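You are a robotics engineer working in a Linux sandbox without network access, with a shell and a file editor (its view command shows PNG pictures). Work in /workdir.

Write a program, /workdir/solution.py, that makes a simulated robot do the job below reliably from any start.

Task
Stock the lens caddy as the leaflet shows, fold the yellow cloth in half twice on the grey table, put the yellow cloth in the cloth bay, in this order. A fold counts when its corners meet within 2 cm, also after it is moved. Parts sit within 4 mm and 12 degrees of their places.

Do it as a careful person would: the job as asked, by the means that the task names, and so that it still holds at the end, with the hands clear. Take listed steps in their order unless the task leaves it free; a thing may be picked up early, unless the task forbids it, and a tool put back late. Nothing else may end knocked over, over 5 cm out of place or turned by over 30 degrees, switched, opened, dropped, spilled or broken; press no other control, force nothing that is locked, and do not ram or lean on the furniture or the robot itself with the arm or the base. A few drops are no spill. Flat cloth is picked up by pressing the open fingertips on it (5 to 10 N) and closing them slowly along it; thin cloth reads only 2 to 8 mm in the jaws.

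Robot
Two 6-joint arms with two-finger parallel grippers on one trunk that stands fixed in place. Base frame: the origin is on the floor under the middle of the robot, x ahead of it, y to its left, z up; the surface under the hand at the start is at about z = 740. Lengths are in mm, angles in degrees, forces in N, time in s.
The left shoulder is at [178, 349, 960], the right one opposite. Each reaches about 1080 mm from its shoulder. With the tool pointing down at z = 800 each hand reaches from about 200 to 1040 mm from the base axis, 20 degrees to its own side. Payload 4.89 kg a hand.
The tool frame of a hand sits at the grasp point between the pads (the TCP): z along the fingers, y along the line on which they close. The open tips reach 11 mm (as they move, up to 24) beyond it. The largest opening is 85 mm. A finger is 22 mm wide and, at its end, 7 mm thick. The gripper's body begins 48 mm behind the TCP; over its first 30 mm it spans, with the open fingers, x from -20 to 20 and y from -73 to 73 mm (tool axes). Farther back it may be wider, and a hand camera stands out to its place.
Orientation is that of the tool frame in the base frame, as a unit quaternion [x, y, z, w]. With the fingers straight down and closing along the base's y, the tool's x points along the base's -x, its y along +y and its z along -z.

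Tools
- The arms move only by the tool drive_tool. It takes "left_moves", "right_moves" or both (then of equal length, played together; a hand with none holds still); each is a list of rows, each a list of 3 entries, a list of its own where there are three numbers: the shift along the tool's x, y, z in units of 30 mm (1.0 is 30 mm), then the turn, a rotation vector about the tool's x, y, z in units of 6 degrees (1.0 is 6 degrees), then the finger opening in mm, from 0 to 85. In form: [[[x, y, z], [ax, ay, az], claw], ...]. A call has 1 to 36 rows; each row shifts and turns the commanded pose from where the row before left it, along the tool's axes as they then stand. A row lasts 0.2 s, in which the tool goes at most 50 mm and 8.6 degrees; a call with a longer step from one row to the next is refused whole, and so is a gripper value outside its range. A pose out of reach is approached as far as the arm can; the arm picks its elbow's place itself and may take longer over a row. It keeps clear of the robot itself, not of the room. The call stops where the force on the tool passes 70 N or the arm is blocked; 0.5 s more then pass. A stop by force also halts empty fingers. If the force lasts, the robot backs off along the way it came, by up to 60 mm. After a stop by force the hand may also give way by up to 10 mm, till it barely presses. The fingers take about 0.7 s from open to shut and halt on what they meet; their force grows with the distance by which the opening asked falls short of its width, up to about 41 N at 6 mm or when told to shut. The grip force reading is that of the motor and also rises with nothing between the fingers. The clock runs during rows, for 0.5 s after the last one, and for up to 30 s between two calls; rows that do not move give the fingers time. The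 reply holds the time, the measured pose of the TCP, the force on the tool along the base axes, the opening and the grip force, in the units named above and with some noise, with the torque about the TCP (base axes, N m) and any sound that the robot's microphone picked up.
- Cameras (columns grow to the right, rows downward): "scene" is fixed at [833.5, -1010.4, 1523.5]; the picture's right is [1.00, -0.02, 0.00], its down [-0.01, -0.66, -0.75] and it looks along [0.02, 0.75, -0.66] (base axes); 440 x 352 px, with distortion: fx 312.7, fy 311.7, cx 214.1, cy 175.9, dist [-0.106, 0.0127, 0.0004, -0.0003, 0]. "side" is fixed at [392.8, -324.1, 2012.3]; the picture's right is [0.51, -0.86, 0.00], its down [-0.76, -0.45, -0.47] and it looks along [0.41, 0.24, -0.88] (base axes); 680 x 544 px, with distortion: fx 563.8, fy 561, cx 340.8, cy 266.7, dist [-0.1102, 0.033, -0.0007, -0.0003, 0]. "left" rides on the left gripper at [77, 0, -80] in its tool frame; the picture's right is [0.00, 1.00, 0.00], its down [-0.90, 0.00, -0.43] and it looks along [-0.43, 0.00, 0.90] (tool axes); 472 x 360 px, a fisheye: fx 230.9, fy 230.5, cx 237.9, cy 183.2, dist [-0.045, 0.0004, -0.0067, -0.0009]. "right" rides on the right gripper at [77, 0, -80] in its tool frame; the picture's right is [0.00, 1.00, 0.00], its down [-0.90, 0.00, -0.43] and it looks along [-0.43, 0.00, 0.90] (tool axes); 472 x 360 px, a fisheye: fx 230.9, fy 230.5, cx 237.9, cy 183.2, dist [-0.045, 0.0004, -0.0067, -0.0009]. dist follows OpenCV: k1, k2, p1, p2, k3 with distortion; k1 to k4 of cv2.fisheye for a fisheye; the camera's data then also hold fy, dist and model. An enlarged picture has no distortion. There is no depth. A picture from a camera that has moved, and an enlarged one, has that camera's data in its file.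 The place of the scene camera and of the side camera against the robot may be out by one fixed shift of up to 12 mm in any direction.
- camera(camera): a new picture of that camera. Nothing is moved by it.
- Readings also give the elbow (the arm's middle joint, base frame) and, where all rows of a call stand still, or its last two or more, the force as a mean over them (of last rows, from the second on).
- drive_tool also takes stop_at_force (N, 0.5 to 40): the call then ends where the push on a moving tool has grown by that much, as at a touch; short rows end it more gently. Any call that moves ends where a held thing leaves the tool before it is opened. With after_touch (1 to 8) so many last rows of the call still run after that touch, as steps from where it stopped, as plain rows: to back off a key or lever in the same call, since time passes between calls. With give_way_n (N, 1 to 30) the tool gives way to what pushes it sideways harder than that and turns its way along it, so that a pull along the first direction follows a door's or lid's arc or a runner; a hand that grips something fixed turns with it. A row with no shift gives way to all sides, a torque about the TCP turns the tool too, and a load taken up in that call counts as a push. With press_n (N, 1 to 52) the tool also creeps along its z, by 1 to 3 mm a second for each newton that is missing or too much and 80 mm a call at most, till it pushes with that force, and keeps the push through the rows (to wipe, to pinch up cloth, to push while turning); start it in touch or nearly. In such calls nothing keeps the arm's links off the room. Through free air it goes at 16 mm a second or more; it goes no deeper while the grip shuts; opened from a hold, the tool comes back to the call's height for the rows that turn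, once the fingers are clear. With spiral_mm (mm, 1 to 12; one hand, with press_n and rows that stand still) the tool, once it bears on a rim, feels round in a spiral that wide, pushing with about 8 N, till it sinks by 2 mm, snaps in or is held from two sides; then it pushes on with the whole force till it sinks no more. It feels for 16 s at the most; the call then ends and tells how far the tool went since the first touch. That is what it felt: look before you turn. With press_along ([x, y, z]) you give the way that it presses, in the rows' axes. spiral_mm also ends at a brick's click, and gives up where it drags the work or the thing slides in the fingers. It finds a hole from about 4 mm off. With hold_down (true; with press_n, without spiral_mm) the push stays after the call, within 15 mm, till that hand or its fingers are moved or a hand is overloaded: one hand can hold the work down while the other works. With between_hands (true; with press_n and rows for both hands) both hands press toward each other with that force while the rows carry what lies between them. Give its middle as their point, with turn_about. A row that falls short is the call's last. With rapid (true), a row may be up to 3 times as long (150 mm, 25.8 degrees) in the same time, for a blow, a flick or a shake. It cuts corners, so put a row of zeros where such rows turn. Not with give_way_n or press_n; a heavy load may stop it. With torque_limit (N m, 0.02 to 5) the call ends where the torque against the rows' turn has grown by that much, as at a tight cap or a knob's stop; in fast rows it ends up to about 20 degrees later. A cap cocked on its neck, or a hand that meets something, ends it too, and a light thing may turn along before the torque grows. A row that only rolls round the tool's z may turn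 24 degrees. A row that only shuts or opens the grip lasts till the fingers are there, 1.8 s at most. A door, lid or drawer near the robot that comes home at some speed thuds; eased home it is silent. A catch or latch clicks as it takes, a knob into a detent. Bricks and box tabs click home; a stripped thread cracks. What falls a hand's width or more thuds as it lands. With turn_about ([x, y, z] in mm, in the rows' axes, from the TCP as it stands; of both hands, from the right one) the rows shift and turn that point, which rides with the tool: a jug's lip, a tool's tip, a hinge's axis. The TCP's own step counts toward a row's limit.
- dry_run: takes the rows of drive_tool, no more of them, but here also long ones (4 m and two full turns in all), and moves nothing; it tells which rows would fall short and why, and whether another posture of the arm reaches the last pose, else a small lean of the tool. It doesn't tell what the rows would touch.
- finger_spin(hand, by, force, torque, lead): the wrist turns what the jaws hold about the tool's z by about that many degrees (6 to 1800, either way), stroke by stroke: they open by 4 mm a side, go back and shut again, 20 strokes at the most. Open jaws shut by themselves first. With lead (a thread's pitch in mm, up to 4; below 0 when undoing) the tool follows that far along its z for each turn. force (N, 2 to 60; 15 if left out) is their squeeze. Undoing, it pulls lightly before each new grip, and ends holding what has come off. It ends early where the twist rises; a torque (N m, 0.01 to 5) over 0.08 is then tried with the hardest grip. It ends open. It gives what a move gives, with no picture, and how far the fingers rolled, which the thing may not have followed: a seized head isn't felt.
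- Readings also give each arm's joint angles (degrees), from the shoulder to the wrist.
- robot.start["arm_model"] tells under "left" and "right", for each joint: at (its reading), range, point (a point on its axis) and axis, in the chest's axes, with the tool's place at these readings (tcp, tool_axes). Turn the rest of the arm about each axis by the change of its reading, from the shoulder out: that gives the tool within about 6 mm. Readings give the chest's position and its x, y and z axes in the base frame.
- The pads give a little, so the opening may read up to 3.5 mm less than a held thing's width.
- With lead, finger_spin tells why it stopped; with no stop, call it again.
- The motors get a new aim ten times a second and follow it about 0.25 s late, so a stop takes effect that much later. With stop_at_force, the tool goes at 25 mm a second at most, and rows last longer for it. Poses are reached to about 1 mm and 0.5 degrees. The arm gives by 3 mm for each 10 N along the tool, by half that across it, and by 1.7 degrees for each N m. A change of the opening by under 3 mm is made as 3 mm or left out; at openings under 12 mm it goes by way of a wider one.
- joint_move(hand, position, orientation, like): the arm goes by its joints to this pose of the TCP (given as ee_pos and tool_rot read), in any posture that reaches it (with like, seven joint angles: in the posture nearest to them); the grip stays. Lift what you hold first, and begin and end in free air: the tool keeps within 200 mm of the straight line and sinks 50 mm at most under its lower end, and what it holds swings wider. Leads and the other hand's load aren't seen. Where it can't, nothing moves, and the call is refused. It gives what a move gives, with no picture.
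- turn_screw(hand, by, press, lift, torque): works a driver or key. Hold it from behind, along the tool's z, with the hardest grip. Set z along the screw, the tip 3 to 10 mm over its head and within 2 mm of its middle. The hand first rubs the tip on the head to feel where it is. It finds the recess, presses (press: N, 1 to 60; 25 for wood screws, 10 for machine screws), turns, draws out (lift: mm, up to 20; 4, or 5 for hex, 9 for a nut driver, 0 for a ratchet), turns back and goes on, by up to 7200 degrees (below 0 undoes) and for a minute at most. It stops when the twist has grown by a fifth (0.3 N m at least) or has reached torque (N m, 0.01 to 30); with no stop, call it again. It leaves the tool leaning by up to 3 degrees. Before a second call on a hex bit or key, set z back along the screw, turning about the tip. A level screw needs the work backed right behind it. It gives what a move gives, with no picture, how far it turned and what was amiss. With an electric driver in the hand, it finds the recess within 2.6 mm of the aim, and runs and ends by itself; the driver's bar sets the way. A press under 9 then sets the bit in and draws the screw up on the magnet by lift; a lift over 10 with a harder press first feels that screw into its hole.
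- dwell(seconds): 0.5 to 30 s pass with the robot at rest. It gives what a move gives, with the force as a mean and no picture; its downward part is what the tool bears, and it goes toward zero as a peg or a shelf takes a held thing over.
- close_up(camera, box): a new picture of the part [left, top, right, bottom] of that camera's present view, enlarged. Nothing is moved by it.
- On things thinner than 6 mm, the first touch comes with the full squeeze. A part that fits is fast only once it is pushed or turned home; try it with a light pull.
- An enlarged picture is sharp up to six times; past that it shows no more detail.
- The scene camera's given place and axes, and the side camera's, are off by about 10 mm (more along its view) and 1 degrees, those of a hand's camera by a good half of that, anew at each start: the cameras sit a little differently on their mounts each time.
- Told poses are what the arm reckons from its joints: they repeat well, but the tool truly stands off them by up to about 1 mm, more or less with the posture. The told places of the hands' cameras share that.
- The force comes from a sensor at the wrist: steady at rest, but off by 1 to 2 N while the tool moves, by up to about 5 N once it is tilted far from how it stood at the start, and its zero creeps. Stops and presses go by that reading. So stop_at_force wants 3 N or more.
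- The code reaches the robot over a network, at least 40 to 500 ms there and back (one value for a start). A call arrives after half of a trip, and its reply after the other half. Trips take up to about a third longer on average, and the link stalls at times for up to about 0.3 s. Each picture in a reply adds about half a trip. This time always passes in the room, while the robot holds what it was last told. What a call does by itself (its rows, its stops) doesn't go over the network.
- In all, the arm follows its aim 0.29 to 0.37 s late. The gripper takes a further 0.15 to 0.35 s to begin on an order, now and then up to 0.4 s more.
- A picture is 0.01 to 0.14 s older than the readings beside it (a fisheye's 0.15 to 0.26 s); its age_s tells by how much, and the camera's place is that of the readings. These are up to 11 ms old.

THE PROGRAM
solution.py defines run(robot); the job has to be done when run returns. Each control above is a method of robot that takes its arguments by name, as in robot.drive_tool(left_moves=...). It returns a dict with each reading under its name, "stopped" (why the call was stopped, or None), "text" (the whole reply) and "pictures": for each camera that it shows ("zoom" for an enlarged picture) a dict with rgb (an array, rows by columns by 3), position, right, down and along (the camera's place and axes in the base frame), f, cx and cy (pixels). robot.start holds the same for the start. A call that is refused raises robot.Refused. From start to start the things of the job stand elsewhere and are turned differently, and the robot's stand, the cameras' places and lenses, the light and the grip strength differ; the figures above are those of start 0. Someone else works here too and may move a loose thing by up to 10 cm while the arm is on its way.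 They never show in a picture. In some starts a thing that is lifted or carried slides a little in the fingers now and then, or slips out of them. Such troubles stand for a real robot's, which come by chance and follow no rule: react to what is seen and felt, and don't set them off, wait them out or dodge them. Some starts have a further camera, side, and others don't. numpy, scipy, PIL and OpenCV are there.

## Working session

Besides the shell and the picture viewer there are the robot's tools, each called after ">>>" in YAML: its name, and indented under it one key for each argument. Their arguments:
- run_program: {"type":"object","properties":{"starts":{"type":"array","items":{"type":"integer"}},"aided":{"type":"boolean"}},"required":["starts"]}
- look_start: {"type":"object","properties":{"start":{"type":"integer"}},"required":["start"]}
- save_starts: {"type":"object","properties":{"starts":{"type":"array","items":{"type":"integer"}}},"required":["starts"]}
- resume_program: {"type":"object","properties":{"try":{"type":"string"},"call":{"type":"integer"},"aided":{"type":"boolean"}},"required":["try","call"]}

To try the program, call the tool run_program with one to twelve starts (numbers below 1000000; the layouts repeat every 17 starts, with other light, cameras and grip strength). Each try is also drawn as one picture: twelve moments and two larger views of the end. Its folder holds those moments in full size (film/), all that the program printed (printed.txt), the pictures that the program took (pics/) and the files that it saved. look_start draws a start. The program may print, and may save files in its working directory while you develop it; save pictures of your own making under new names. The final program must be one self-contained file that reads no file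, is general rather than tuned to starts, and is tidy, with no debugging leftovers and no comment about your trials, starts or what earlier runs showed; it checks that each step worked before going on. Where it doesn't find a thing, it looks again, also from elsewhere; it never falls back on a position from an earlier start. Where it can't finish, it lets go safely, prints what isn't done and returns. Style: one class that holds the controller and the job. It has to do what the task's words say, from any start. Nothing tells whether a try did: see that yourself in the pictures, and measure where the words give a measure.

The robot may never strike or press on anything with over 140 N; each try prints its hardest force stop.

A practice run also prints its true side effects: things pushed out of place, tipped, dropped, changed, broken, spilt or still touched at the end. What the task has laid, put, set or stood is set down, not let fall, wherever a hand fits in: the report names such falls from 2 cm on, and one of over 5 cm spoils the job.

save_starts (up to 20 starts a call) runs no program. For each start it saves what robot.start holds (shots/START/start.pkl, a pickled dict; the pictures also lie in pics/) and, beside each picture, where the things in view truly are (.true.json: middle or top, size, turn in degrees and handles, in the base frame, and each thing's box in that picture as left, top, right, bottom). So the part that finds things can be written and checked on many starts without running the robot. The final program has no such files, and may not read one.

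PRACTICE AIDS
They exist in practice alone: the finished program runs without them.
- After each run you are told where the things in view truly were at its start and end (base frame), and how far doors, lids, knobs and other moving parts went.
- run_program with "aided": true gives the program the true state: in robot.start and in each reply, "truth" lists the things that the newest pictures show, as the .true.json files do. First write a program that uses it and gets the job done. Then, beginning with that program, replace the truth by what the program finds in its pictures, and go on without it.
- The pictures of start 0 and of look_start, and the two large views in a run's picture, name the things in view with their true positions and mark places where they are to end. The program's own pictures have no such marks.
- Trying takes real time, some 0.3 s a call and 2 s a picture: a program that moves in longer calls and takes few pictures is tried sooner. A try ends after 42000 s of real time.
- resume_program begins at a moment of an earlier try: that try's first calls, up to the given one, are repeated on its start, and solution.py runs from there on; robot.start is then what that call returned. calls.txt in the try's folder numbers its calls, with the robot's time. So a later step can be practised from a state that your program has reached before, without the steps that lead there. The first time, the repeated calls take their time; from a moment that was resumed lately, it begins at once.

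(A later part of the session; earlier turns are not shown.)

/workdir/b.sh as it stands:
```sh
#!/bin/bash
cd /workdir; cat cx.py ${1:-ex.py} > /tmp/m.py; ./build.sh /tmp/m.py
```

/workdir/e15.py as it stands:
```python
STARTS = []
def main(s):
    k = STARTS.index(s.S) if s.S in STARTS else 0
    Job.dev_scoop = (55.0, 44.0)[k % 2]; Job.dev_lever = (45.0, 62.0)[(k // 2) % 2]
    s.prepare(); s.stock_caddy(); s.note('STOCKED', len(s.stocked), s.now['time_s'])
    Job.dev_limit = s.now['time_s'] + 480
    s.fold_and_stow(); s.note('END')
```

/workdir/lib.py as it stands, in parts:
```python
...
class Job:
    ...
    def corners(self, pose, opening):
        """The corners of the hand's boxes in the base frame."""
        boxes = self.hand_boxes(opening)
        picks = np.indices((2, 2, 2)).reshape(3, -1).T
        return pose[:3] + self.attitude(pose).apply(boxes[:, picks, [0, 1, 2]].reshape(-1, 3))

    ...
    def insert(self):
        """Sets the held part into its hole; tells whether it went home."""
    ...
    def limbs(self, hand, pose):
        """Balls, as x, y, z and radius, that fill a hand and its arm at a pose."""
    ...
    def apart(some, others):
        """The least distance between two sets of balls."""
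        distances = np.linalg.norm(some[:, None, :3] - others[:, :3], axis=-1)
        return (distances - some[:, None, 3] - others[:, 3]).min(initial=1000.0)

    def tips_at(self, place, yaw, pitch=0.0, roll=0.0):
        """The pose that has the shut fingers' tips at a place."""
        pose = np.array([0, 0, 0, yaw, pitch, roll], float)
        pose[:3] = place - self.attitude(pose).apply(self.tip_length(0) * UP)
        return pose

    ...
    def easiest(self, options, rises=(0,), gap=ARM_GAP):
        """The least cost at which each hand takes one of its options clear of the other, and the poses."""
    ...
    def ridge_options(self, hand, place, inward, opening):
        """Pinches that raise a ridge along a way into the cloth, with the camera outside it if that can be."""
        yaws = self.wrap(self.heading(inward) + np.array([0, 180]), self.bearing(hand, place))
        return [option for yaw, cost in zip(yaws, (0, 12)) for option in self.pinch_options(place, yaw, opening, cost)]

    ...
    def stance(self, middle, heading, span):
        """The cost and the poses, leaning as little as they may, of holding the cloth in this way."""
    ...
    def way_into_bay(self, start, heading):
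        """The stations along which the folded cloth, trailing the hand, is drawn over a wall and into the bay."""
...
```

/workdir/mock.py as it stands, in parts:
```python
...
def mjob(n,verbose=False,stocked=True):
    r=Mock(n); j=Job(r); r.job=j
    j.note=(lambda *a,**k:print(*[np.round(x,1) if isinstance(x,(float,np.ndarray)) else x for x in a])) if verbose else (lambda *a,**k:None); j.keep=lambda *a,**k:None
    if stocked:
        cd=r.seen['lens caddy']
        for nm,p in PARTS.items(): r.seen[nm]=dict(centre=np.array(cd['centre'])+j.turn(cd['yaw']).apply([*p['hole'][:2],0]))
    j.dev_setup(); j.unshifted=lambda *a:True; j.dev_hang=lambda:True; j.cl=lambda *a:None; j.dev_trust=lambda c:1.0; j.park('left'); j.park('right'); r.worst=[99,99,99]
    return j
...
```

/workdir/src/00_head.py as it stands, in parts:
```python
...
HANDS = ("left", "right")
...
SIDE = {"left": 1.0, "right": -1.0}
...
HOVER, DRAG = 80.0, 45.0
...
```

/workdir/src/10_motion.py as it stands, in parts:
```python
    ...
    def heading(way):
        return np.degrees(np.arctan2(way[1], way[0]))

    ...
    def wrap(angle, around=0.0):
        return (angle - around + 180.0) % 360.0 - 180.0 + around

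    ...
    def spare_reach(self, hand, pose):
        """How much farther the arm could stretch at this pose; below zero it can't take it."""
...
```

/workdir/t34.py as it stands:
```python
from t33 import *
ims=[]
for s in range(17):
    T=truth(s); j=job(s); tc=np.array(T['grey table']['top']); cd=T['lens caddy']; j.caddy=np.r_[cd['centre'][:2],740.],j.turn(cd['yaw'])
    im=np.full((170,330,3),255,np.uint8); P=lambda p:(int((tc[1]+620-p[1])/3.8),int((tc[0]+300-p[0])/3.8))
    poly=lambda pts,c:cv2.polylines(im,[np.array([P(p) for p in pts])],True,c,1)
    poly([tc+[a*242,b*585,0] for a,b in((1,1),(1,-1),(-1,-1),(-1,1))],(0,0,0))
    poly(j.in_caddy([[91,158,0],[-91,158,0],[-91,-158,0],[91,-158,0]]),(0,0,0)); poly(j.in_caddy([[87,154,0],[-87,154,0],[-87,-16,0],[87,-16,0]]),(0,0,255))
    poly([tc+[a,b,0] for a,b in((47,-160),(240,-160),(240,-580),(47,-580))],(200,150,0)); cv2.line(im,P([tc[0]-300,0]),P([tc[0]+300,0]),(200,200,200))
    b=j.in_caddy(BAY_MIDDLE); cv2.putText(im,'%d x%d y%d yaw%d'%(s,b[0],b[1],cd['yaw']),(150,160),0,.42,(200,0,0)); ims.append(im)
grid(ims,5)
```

```bash
cd /workdir && ./b.sh e15.py; for n in 0 6 15; do python3 mock.py v $n 2>&1 | tail -8 | cut -c1-900; done; python3 t34.py
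```

```text
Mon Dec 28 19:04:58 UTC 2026
halve [32.0, 13.92] -1 [ 738.2 -120.   760.4 -180.     8.     0. ] [ 649.6 -120.   760.7   -0.    32.     0. ]
pinched left [ 738.2 -116.2  762.4 -180.     8.     0. ] [-0.  0.  2.] 1.5 right [ 649.6 -116.2  762.7    0.    32.    -0. ] [0. 0. 2.] 1.5
lay plan 25.2 (array([736.67, -60.  , 752.  ]), np.float64(0.0), np.float64(75.36757516504724))
way into bay 49.9 [716.4 -67.4 752.   -6.1] [ 775.4 -112.7  752.   -27. ] [ 849.2 -126.6  752.   -12. ] [915.7 -21.6 752.   50.5]
pinched left [701.2 -60.  763.1 -90.   -0.    0. ] [-27.5  -0.    2. ] 1.5
NO STANCE ((array([716.4 , -67.42, 752.  ]), np.float64(-6.144183013178605), 0), (array([738.43, -85.09, 752.  ]), np.float64(-17.45462185144973), 0), (array([ 765.53, -106.14,  752.  ]), np.float64(-25.63606711286775), 0), (array([ 795.93, -123.71,  752.  ]), np.float64(-27.25423021481143), 0), (array([ 827.9 , -130.91,  752.  ]), np.float64(-21.172241332887353), 0), (array([ 859.68, -120.87,  752.  ]), np.float64(-5.605362486606452), 0), (array([889.55, -86.72, 752.  ]), np.float64(20.630971263280458), 0), (array([915.74, -21.6 , 752.  ]), np.float64(50.52670116849967), 0))
snug [-190.3 -231.3] 8
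0 | [ 607 -640] | cpu 6 sim 255 | a [ 859 -219] h0 w[ 25 -12   0] | b [ 861 -299] h0 w[28 -2  3] | iron [ 861 -299] h0 w[99  2  0] | f1 -1 [ 747 -119] h0 w[99  4 17] | f2 -1 [736 -59] h0 w[51  7 -5] | stow False [701 -60] h0 w[99 47 64] | snug 10 [701 -60] h0 w[ 99 -17   1]
halve [32.0, 9.6] -1 [ 688.2 -170.   760.4 -180.     8.     0. ] [ 602.6 -170.   761.2    0.    24.     0. ]
pinched left [ 688.2 -166.2  762.4 -180.     8.     0. ] [0. 0. 2.] 1.5 right [ 602.6 -166.2  763.2    0.    24.     0. ] [0. 0. 2.] 1.5
lay plan 21.4 (array([686.67, -90.  , 752.  ]), np.float64(0.0), np.float64(75.38035443153649))
way into bay 61.6 [668.8 -99.2 752.   -7.5] [ 740.8 -156.2  752.   -30.2] [ 811.3 -175.6  752.   -15.9] [825.1 -50.  752.   70.1]
pinched left [651.2 -90.  763.1 -90.   -0.    0. ] [-27.5   0.    2. ] 1.5
NO STANCE ((array([668.79, -99.25, 752.  ]), np.float64(-7.4574450000328625), 0), (array([ 696.28, -121.34,  752.  ]), np.float64(-20.292280979159955), 0), (array([ 729.29, -147.83,  752.  ]), np.float64(-28.85171239501122), 0), (array([ 763.47, -170.25,  752.  ]), np.float64(-30.68106860494359), 0), (array([ 794.48, -180.13,  752.  ]), np.float64(-25.200482233232492), 0), (array([ 817.98, -169.02,  752.  ]), np.float64(-8.711574410870298), 0), (array([ 829.63, -128.45,  752.  ]), np.float64(26.416185753296304), 0), (array([825.09, -49.97, 752.  ]), np.float64(70.05830357938518), 0))
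snug [-180.6 -127.7] 8
6 | [ 557 -690] | cpu 8 sim 251 | a [ 808 -169] h0 w[23  0  6] | b [ 810 -349] h0 w[22  0  4] | iron [ 810 -349] h0 w[99  3 -3] | f1 -1 [ 696 -169] h0 w[99 31 23] | f2 -1 [686 -89] h0 w[29 27  3] | stow False [651 -90] h0 w[99 61 84] | snug 9 [651 -90] h0 w[ 99 -16  99]
halve [32.0, 32.0] 1 [602.6  10.  761.2  -0.   24.    0. ] [694.   10.  760.7  -0.  -32.    0. ]
pinched left [602.6   6.2 763.2   0.   24.   -0. ] [0. 0. 2.] 1.5 right [694.    6.2 762.7  -0.  -32.    0. ] [0. 0. 2.] 1.5
lay plan 19.5 (array([686.67,  10.  , 752.  ]), np.float64(0.0), np.float64(71.71311835259053))
way into bay 32.2 [661.1   8.8 752.   -1.1] [676.9  -0.5 752.   -8.7] [690.2 -12.2 752.  -16.6] [710.  -18.  752.  -16.2]
pinched left [651.2  10.  763.1 -90.   -0.    0. ] [-27.5   0.    2. ] 1.5
NO STANCE ((array([725., -18., 772.]), np.float64(-12.972751367475468), 0), (array([745., -18., 784.]), np.float64(-9.739988225984888), 0), (array([788., -18., 784.]), np.float64(-5.675667719344204), 0), (array([830., -18., 762.]), np.float64(-3.339025200793344), 0), (array([875., -18., 756.]), np.float64(-1.9080805447960358), 0))
snug [-132.7    2.6] 8
15 | [ 557 -790] | cpu 6 sim 246 | a [ 808 -270] h0 w[ 18 -10   6] | b [ 810 -329] h0 w[24  0  0] | iron [ 810 -329] h0 w[99 48  3] | f1 -1 [697   9] h0 w[99 21  9] | f2 1 [686   9] h0 w[35 29  0] | stow False [710 -18] h-16 w[99 18 99] | snug 8 [710 -18] h-16 w[ 99 -17  65]
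```

View /tmp/a.png

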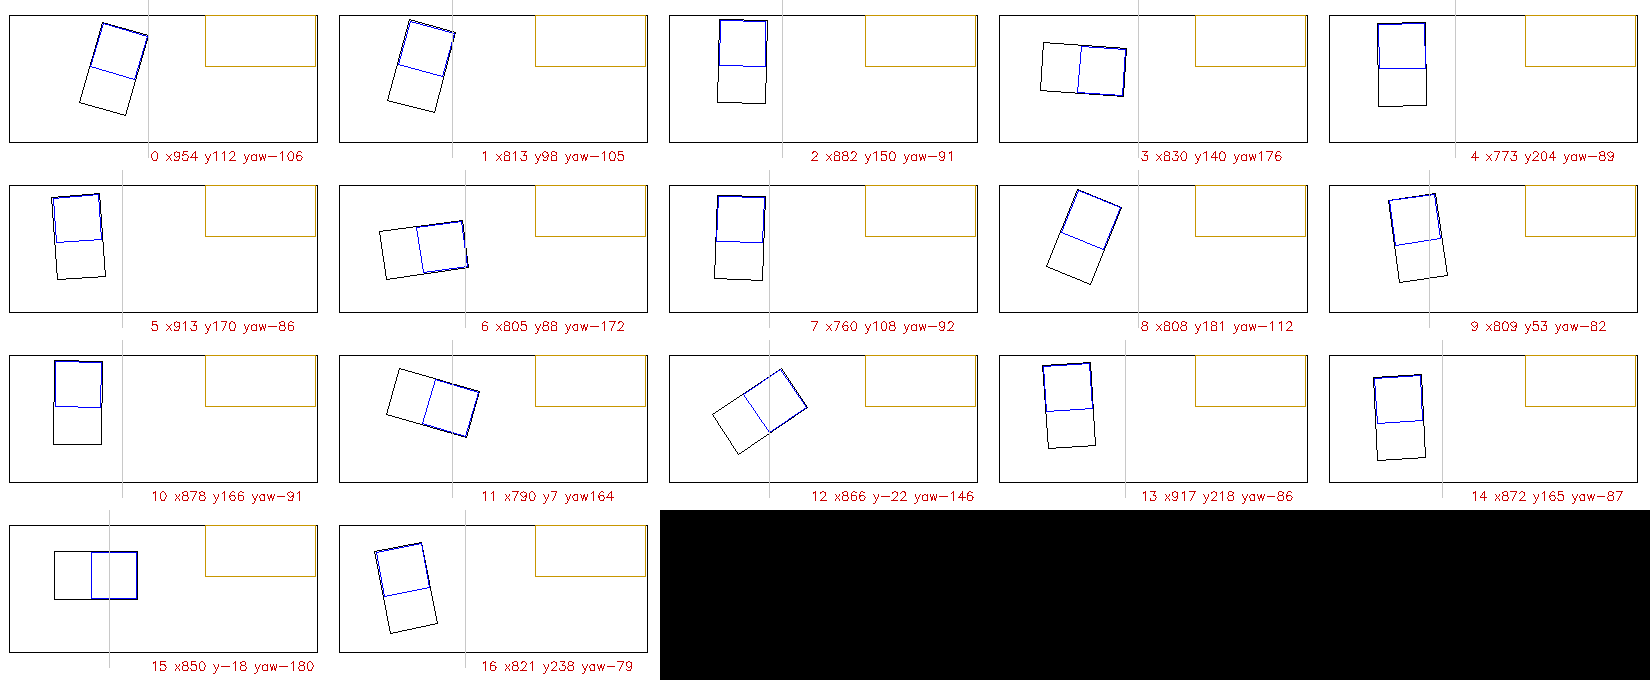

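```bash
cd /workdir && cat > /tmp/t.py <<'EOF'
import sys; sys.path.insert(0,'/workdir')
from mock import *
for n,pl in ((0,[736,-60]),(6,[686,-90]),(15,[686,10])):
    j=mjob(n); st=j.way_into_bay(np.array([pl[0]-35,pl[1],740.]),0.0)
    for hand in HANDS:
      for tw in (-90,90):
        out=[]
        for p,h,_ in st:
            j.pinched={hand:dict(side=0,twist=tw,pitch=0)}
            c,poses=j.stance(p,h,0)
            pose=j.tips_at(p,h+tw)
            out.append('%s(%d,%d,%d)'%('X' if poses is None else int(c), j.spare_reach(hand,pose), j.apart(j.limbs(hand,pose),j.clutter), j.table[1][0]-j.corners(pose,32)[:,0].max()))
        print(n,hand,tw,*out)
EOF
python3 /tmp/t.py; sed -n 1,80p src/20_camera.py
```

```text
0 left -90 0(98,61,310) 0(69,77,287) 0(35,92,258) 2(0,82,226) X(-30,58,198) 10(-50,59,167) 8(-57,78,136) 5(-48,19,111) 5(-47,15,108) 5(-44,17,104) 5(-39,19,94) X(-32,8,85) X(-30,15,73)
0 left 90 0(98,123,310) 0(69,136,287) 0(35,114,261) 2(0,82,230) 16(-30,58,198) 10(-50,50,167) 8(-57,22,136) 20(-100,19,80) 23(-100,15,73) 26(-100,17,64) 30(-100,19,50) 28(-100,37,37) 28(-100,30,25)
0 right -90 0(171,61,310) 0(159,77,287) 0(144,92,258) 0(122,82,226) 0(95,58,198) 0(61,59,167) 0(21,78,136) 5(-29,19,111) 8(-40,15,108) 6(-55,17,104) 9(-85,19,94) X(-113,8,85) X(-145,15,73)
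0 right 90 0(171,123,310) 0(159,136,287) 0(144,114,261) 0(122,82,230) 0(95,58,198) 0(61,50,167) 0(21,22,136) 5(-29,19,80) 8(-40,15,73) 6(-55,17,64) 8(-85,19,50) X(-113,37,37) X(-145,30,25)
6 left -90 0(115,76,308) 0(80,70,279) 0(37,87,240) 2(-3,72,204) X(-33,48,180) 8(-45,56,158) 2(-30,86,146) 0(16,54,159) 0(24,59,164) 0(35,61,171) 0(61,60,183) 0(88,54,188) 0(112,8,192)
6 left 90 0(115,79,308) 0(80,96,279) 0(37,106,247) 2(-3,72,213) X(-33,48,181) 8(-45,48,158) 2(-30,33,143) 38(-100,54,111) 42(-100,59,112) 47(-100,61,116) 51(-100,60,124) 53(-100,54,129) 52(-100,8,135)
6 right -90 0(229,76,308) 0(214,70,279) 0(194,87,240) 0(170,72,204) 0(143,48,180) 0(117,56,158) 0(92,86,146) 0(65,54,159) 0(59,59,164) 0(51,61,171) 0(35,60,183) 0(20,54,188) 0(0,8,192)
6 right 90 0(229,79,308) 0(214,96,279) 0(194,106,247) 0(170,72,213) 0(143,48,181) 0(117,48,158) 0(92,33,143) 0(65,54,111) 2(59,59,112) 7(51,61,116) 11(-100,60,124) 12(-100,54,129) 12(-100,8,135)
15 left -90 0(188,58,317) 0(180,51,309) 0(172,45,302) 0(164,40,295) 0(157,36,289) 0(149,31,283) 0(141,25,275) 0(132,18,265) 0(117,14,251) 0(99,17,231) 0(62,20,189) 0(28,8,147) X(-10,14,103)
15 left 90 0(188,58,317) 0(180,51,309) 0(172,45,302) 0(164,40,295) 0(157,36,289) 0(149,31,283) 0(141,25,275) 0(132,18,265) 0(117,14,251) 0(99,17,231) 0(62,20,189) 0(28,37,147) 2(-10,31,103)
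15 right -90 0(178,58,317) 0(173,51,309) 0(171,45,302) 0(169,40,295) 0(167,36,289) 0(164,31,283) 0(159,25,275) 0(151,18,265) 0(137,14,251) 0(118,17,231) 0(80,20,189) 0(45,8,147) 0(5,14,103)
15 right 90 0(178,58,317) 0(173,51,309) 0(171,45,302) 0(169,40,295) 0(167,36,289) 0(164,31,283) 0(159,25,275) 0(151,18,265) 0(137,14,251) 0(118,17,231) 0(80,20,189) 0(45,37,147) 0(5,31,103)
    # ----------------------------------------------------------------- cameras

    @staticmethod
    def project(picture, points):
        """The pixels at which a picture shows these points."""
        seen = (np.asarray(points, float) - picture["eye"]) @ picture["axes"]
        if picture.get("model") == "fisheye":
            aside = np.maximum(np.hypot(seen[..., 0], seen[..., 1]), 1e-9)
            angle = np.minimum(np.arctan2(aside, seen[..., 2]), 1.4)
            scale = angle * np.polyval(np.r_[picture["dist"][::-1], 1.0], angle ** 2) / aside
        else:
            scale = 1 / np.maximum(seen[..., 2], 1e-3)
        focal = np.array([picture["f"], picture.get("fy", picture["f"])])
        return seen[..., :2] * scale[..., None] * focal + [picture["cx"], picture["cy"]]

    @staticmethod
    def sample(image, pixels, outside=0.0):
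        """The image's values at these pixels."""
        flat = np.clip(pixels.reshape(-1, 2), -9, 9999).astype(np.float32)
        grid = np.resize(flat, (len(flat) // 1000 + 1, 1000, 2))
        values = cv2.remap(np.asarray(image, np.float32), grid, None, cv2.INTER_LINEAR,
                           borderValue=(outside,) * 4)
        return values.reshape(-1, *image.shape[2:])[:len(flat)].reshape(*pixels.shape[:-1], *image.shape[2:])

    @staticmethod
    def mounted(picture, mount):
        """The picture with its camera put right by the mount's shift and turn."""
        u, _, v = np.linalg.svd(np.array([picture["right"], picture["down"], picture["along"]]).T)
        axes = u @ v
        return dict(picture, eye=picture["position"] + axes @ mount[:3],
                    axes=axes @ Rotation.from_rotvec(mount[3:], degrees=True).as_matrix())

    def camera_at(self, hand, pose):
        """The hand's camera, without a picture, as it stands at a pose."""
        rotation = self.attitude(pose)
        told = {key: rotation.apply(self.lens[hand][key]) for key in ("position", "right", "down", "along")}
        told["position"] += pose[:3]
        return self.mounted({**self.lens[hand], **told}, self.mount[hand])

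    def look(self, hand, points=None):
        """A new picture from a hand's camera, enlarged to the points if any are given."""
        pose = self.pose(hand)
        box = None
        if points is not None:
            pixels = self.project(self.camera_at(hand, pose), points).reshape(-1, 2)
            low = np.maximum(pixels.min(0) - 3, 0)
            high = np.minimum(pixels.max(0) + 3, self.lens[hand]["rgb"].shape[1::-1])
            if 20 < (high - low).min() and (high - low).max() < 300:
                box = [int(edge) for edge in np.r_[low, high]]
        if box:
            picture = self.robot.close_up(camera=hand, box=box)["pictures"]["zoom"]
        else:
            picture = self.robot.camera(camera=hand)["pictures"][hand]
        return self.develop(hand, picture, pose, self.width(hand))

    def develop(self, hand, picture, pose, opening):
        """Adds to a picture its true camera, what the fingers hide, and colours set by the table's grey."""
        self.skews[hand].append(picture["position"] - pose[:3] - self.attitude(pose).apply(CAMERA_PLACE))
        position = picture["position"] - np.median(self.skews[hand], 0)
        picture = self.mounted(dict(picture, hand=hand, position=position, opening=opening), self.mount[hand])
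        rgb = picture["rgb"].astype(np.float32)
        hidden = np.zeros(rgb.shape[:2], np.uint8)
        if picture.get("model") == "fisheye":
            rows, columns = np.indices(hidden.shape)
            hidden[np.hypot(columns - picture["cx"], rows - picture["cy"]) > 0.99 * picture["f"]] = 1
        margin = 1.5 if self.mount[hand].any() else 6.0
        boxes = self.hand_boxes(opening)[:9]
        boxes[3, 0, 1], boxes[7, 1, 1] = max(boxes[3, 0, 1], 10), min(boxes[7, 1, 1], -10)
        boxes[8, 1, 2] = -55
        for low, high in boxes:
            corners = np.stack(np.meshgrid(*np.linspace(low - margin, high + margin, 4).T), -1).reshape(-1, 3)
            pixels = self.project(picture, pose[:3] + self.attitude(pose).apply(corners))
            cv2.fillConvexPoly(hidden, cv2.convexHull(np.clip(pixels, -3000, 3000).astype(np.int32)), 1)
        picture["open"] = 1.0 - hidden
        shown = rgb[hidden == 0]
        grey = shown[(np.ptp(shown, axis=1) < 0.2 * shown.max(1)) & (shown @ [1, -1.84, 1] > 0) & (shown.max(1) < 250)]
        if len(grey) > 500:
            grey = grey[grey.sum(1) > 0.6 * np.percentile(grey.sum(1), 90)]
            self.grey[hand] = np.maximum(np.median(grey, 0), 30)
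        picture["tone"] = cv2.GaussianBlur(rgb, (0, 0), 0.7) / self.grey[hand].astype(np.float32)
```

```bash
cd /workdir && cat > /tmp/t.py <<'EOF'
import sys; sys.path.insert(0,'/workdir')
from mock import *
for n in (7,1,6,0):
    j=mjob(n); j.clutter=j.clutter[:0]; f=j.table[0][0]; print('front',f)
    for y in range(60,-421,-40):
        places=[np.array([f+47,y]),np.array([f+47+85,y])]; mid=np.mean(places,0); out=[]
        for side in (1,-1):
            c,p=j.easiest({h:j.ridge_options(h,pl,mid-pl,60.) for h,pl in zip(HANDS,places[::side])},(0,HOVER,120))
            out.append('%5.1f %s'%(c,p and [tuple(int(round(v)) for v in q[3:5]) for q in p.values()]))
            if p:
                hd=j.wrap(j.heading(side*(places[0]-places[1]))-90)
                j.pinched={h:dict(side=SIDE[h],twist=p[h][3]-hd,pitch=p[h][4]) for h in HANDS}
                c2,p2=j.stance(np.array([f+130,y,752]),j.wrap(0,hd),75)
                out.append('lay %5.1f %s'%(c2,p2 and [tuple(int(round(v)) for v in q[3:6]) for q in p2.values()]))
        print(y,*out,sep=' | ')
EOF
python3 /tmp/t.py
```

```text
front 407.0
60 |   8.7 [(0, 16), (180, 16)] | lay   0.0 [(-90, 16, 0), (90, 16, 0)] |  19.1 [(-180, -8), (0, 40)] | lay   0.0 [(-90, -8, 0), (90, 40, 0)]
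20 |   9.6 [(0, 8), (180, 24)] | lay   0.0 [(-90, 8, 0), (90, 24, 0)] |  13.9 [(-180, 8), (0, 32)] | lay   0.0 [(-90, 8, 0), (90, 32, 0)]
-20 |  13.9 [(0, 32), (180, 8)] | lay   0.0 [(-90, 32, 0), (90, 8, 0)] |   9.6 [(-180, 24), (0, 8)] | lay   0.0 [(-90, 24, 0), (90, 8, 0)]
-60 |  32.0 [(0, 24), (0, -32)] | lay   0.0 [(-90, 24, 0), (-90, -32, 0)] |   8.7 [(-180, 16), (0, 16)] | lay   0.0 [(-90, 16, 0), (90, 16, 0)]
-100 |  32.0 [(0, 24), (0, -32)] | lay   0.0 [(-90, 24, 0), (-90, -32, 0)] |   8.7 [(-180, 16), (0, 16)] | lay   0.0 [(-90, 16, 0), (90, 16, 0)]
-140 |  32.0 [(0, 24), (0, -32)] | lay   0.0 [(-90, 24, 0), (-90, -32, 0)] |   8.7 [(-180, 16), (0, 16)] | lay   0.0 [(-90, 16, 0), (90, 16, 0)]
-180 |  32.0 [(0, 24), (0, -32)] | lay   0.0 [(-90, 24, 0), (-90, -32, 0)] |   8.7 [(-180, 16), (0, 16)] | lay   0.0 [(-90, 16, 0), (90, 16, 0)]
-220 |  32.0 [(0, 24), (0, -32)] | lay   0.0 [(-90, 24, 0), (-90, -32, 0)] |   8.7 [(-180, 16), (0, 16)] | lay   0.0 [(-90, 16, 0), (90, 16, 0)]
-260 |  32.0 [(0, 24), (0, -32)] | lay   0.0 [(-90, 24, 0), (-90, -32, 0)] |   8.7 [(-180, 16), (0, 16)] | lay   0.0 [(-90, 16, 0), (90, 16, 0)]
-300 |  32.0 [(0, 24), (0, -32)] | lay   0.0 [(-90, 24, 0), (-90, -32, 0)] |   inf None
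-340 |  32.0 [(0, 24), (0, -32)] | lay   0.0 [(-90, 24, 0), (-90, -32, 0)] |   inf None
-380 |  32.0 [(0, 24), (0, -32)] | lay   0.0 [(-90, 24, 0), (-90, -32, 0)] |   inf None
-420 |  32.0 [(0, 24), (0, -32)] | lay   0.0 [(-90, 24, 0), (-90, -32, 0)] |   inf None
front 457.0
60 |   9.6 [(0, 8), (180, 24)] | lay   0.0 [(-90, 8, 0), (90, 24, 0)] |  32.0 [(0, -24), (0, 32)] | lay   0.0 [(90, -24, 0), (90, 32, 0)]
20 |  12.2 [(0, 24), (180, 16)] | lay   0.0 [(-90, 24, 0), (90, 16, 0)] |  17.3 [(-180, 0), (0, 40)] | lay   0.0 [(-90, 0, 0), (90, 40, 0)]
-20 |  17.3 [(0, 40), (180, 0)] | lay   0.0 [(-90, 40, 0), (90, 0, 0)] |  12.2 [(-180, 16), (0, 24)] | lay   0.0 [(-90, 16, 0), (90, 24, 0)]
-60 |  32.0 [(0, 24), (0, -32)] | lay   0.0 [(-90, 24, 0), (-90, -32, 0)] |   9.6 [(-180, 8), (0, 24)] | lay   0.0 [(-90, 8, 0), (90, 24, 0)]
-100 |  32.0 [(0, 24), (0, -32)] | lay   0.0 [(-90, 24, 0), (-90, -32, 0)] |   8.7 [(-180, 16), (0, 16)] | lay   0.0 [(-90, 16, 0), (90, 16, 0)]
-140 |  32.0 [(0, 24), (0, -32)] | lay   0.0 [(-90, 24, 0), (-90, -32, 0)] |   8.7 [(-180, 16), (0, 16)] | lay   0.0 [(-90, 16, 0), (90, 16, 0)]
-180 |  32.0 [(0, 24), (0, -32)] | lay   0.0 [(-90, 24, 0), (-90, -32, 0)] |   8.7 [(-180, 16), (0, 16)] | lay   0.0 [(-90, 16, 0), (90, 16, 0)]
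-220 |  32.0 [(0, 24), (0, -32)] | lay   0.0 [(-90, 24, 0), (-90, -32, 0)] |   8.7 [(-180, 16), (0, 16)] | lay   0.0 [(-90, 16, 0), (90, 16, 0)]
-260 |  32.0 [(0, 24), (0, -32)] | lay   0.0 [(-90, 24, 0), (-90, -32, 0)] |   9.6 [(-180, 8), (0, 24)] | lay   0.0 [(-90, 8, 0), (90, 24, 0)]
-300 |  32.0 [(0, 24), (0, -32)] | lay   0.0 [(-90, 24, 0), (-90, -32, 0)] |  12.2 [(-180, 0), (0, 32)] | lay   0.0 [(-90, 0, 0), (90, 32, 0)]
-340 |  32.0 [(0, 24), (0, -32)] | lay   0.0 [(-90, 24, 0), (-90, -32, 0)] |   inf None
-380 |  32.0 [(0, 24), (0, -32)] | lay   0.0 [(-90, 24, 0), (-90, -32, 0)] |   inf None
-420 |  32.0 [(0, 32), (0, -24)] | lay   0.0 [(-90, 32, 0), (-90, -24, 0)] |   inf None
front 557.0
60 |  12.2 [(0, 24), (180, 16)] | lay   0.0 [(-90, 24, 0), (90, 16, 0)] |  32.0 [(0, -32), (0, 24)] | lay   0.0 [(90, -32, 0), (90, 24, 0)]
20 |  32.0 [(0, 24), (0, -32)] | lay   0.0 [(-90, 24, 0), (-90, -32, 0)] |  32.0 [(0, -24), (0, 32)] | lay   0.0 [(90, -24, 0), (90, 32, 0)]
-20 |  32.0 [(0, 24), (0, -32)] | lay   0.0 [(-90, 24, 0), (-90, -32, 0)] |  32.0 [(0, -24), (0, 32)] | lay   0.0 [(90, -24, 0), (90, 32, 0)]
-60 |  32.0 [(0, 24), (0, -32)] | lay   0.0 [(-90, 24, 0), (-90, -32, 0)] |  12.2 [(-180, 16), (0, 24)] | lay   0.0 [(-90, 16, 0), (90, 24, 0)]
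-100 |  32.0 [(0, 24), (0, -32)] | lay   0.0 [(-90, 24, 0), (-90, -32, 0)] |  12.2 [(-180, 16), (0, 24)] | lay   0.0 [(-90, 16, 0), (90, 24, 0)]
-140 |  32.0 [(0, 24), (0, -32)] | lay   0.0 [(-90, 24, 0), (-90, -32, 0)] |   8.7 [(-180, 16), (0, 16)] | lay   0.0 [(-90, 16, 0), (90, 16, 0)]
-180 |  32.0 [(0, 24), (0, -32)] | lay   0.0 [(-90, 24, 0), (-90, -32, 0)] |   9.6 [(-180, 8), (0, 24)] | lay   0.0 [(-90, 8, 0), (90, 24, 0)]
-220 |  32.0 [(0, 24), (0, -32)] | lay   0.0 [(-90, 24, 0), (-90, -32, 0)] |  12.2 [(-180, 0), (0, 32)] | lay   0.0 [(-90, 0, 0), (90, 32, 0)]
-260 |  32.0 [(0, 24), (0, -32)] | lay   0.0 [(-90, 24, 0), (-90, -32, 0)] |   inf None
-300 |  32.0 [(0, 24), (0, -32)] | lay   0.0 [(-90, 24, 0), (-90, -32, 0)] |   inf None
-340 |  32.0 [(0, 24), (0, -32)] | lay   0.0 [(-90, 24, 0), (-90, -32, 0)] |   inf None
-380 |  32.0 [(0, 32), (0, -24)] | lay   0.0 [(-90, 32, 0), (-90, -24, 0)] |   inf None
-420 |   inf None |   inf None
front 607.0
60 |  13.9 [(0, 32), (180, 8)] | lay   0.0 [(-90, 32, 0), (90, 8, 0)] |  32.0 [(0, -24), (0, 32)] | lay   0.0 [(90, -24, 0), (90, 32, 0)]
20 |  33.7 [(0, 40), (0, -16)] | lay   0.0 [(-90, 40, 0), (-90, -16, 0)] |  32.0 [(0, -24), (0, 32)] | lay   0.0 [(90, -24, 0), (90, 32, 0)]
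-20 |  32.0 [(0, 32), (0, -24)] | lay   0.0 [(-90, 32, 0), (-90, -24, 0)] |  33.7 [(0, -16), (0, 40)] | lay   0.0 [(90, -16, 0), (90, 40, 0)]
-60 |  32.0 [(0, 32), (0, -24)] | lay   0.0 [(-90, 32, 0), (-90, -24, 0)] |  13.9 [(-180, 8), (0, 32)] | lay   0.0 [(-90, 8, 0), (90, 32, 0)]
-100 |  32.0 [(0, 24), (0, -32)] | lay   0.0 [(-90, 24, 0), (-90, -32, 0)] |  13.9 [(-180, 8), (0, 32)] | lay   0.0 [(-90, 8, 0), (90, 32, 0)]
-140 |  32.0 [(0, 24), (0, -32)] | lay   0.0 [(-90, 24, 0), (-90, -32, 0)] |  17.3 [(-180, 0), (0, 40)] | lay   0.0 [(-90, 0, 0), (90, 40, 0)]
-180 |  32.0 [(0, 24), (0, -32)] | lay   0.0 [(-90, 24, 0), (-90, -32, 0)] |  19.1 [(-180, -8), (0, 40)] | lay   0.0 [(-90, -8, 0), (90, 40, 0)]
-220 |  32.0 [(0, 24), (0, -32)] | lay   0.0 [(-90, 24, 0), (-90, -32, 0)] |   inf None
-260 |  32.0 [(0, 24), (0, -32)] | lay   0.0 [(-90, 24, 0), (-90, -32, 0)] |   inf None
-300 |  32.0 [(0, 24), (0, -32)] | lay   0.0 [(-90, 24, 0), (-90, -32, 0)] |   inf None
-340 |  32.0 [(0, 32), (0, -24)] | lay   0.0 [(-90, 32, 0), (-90, -24, 0)] |   inf None
-380 |   inf None |   inf None
-420 |   inf None |   inf None
```

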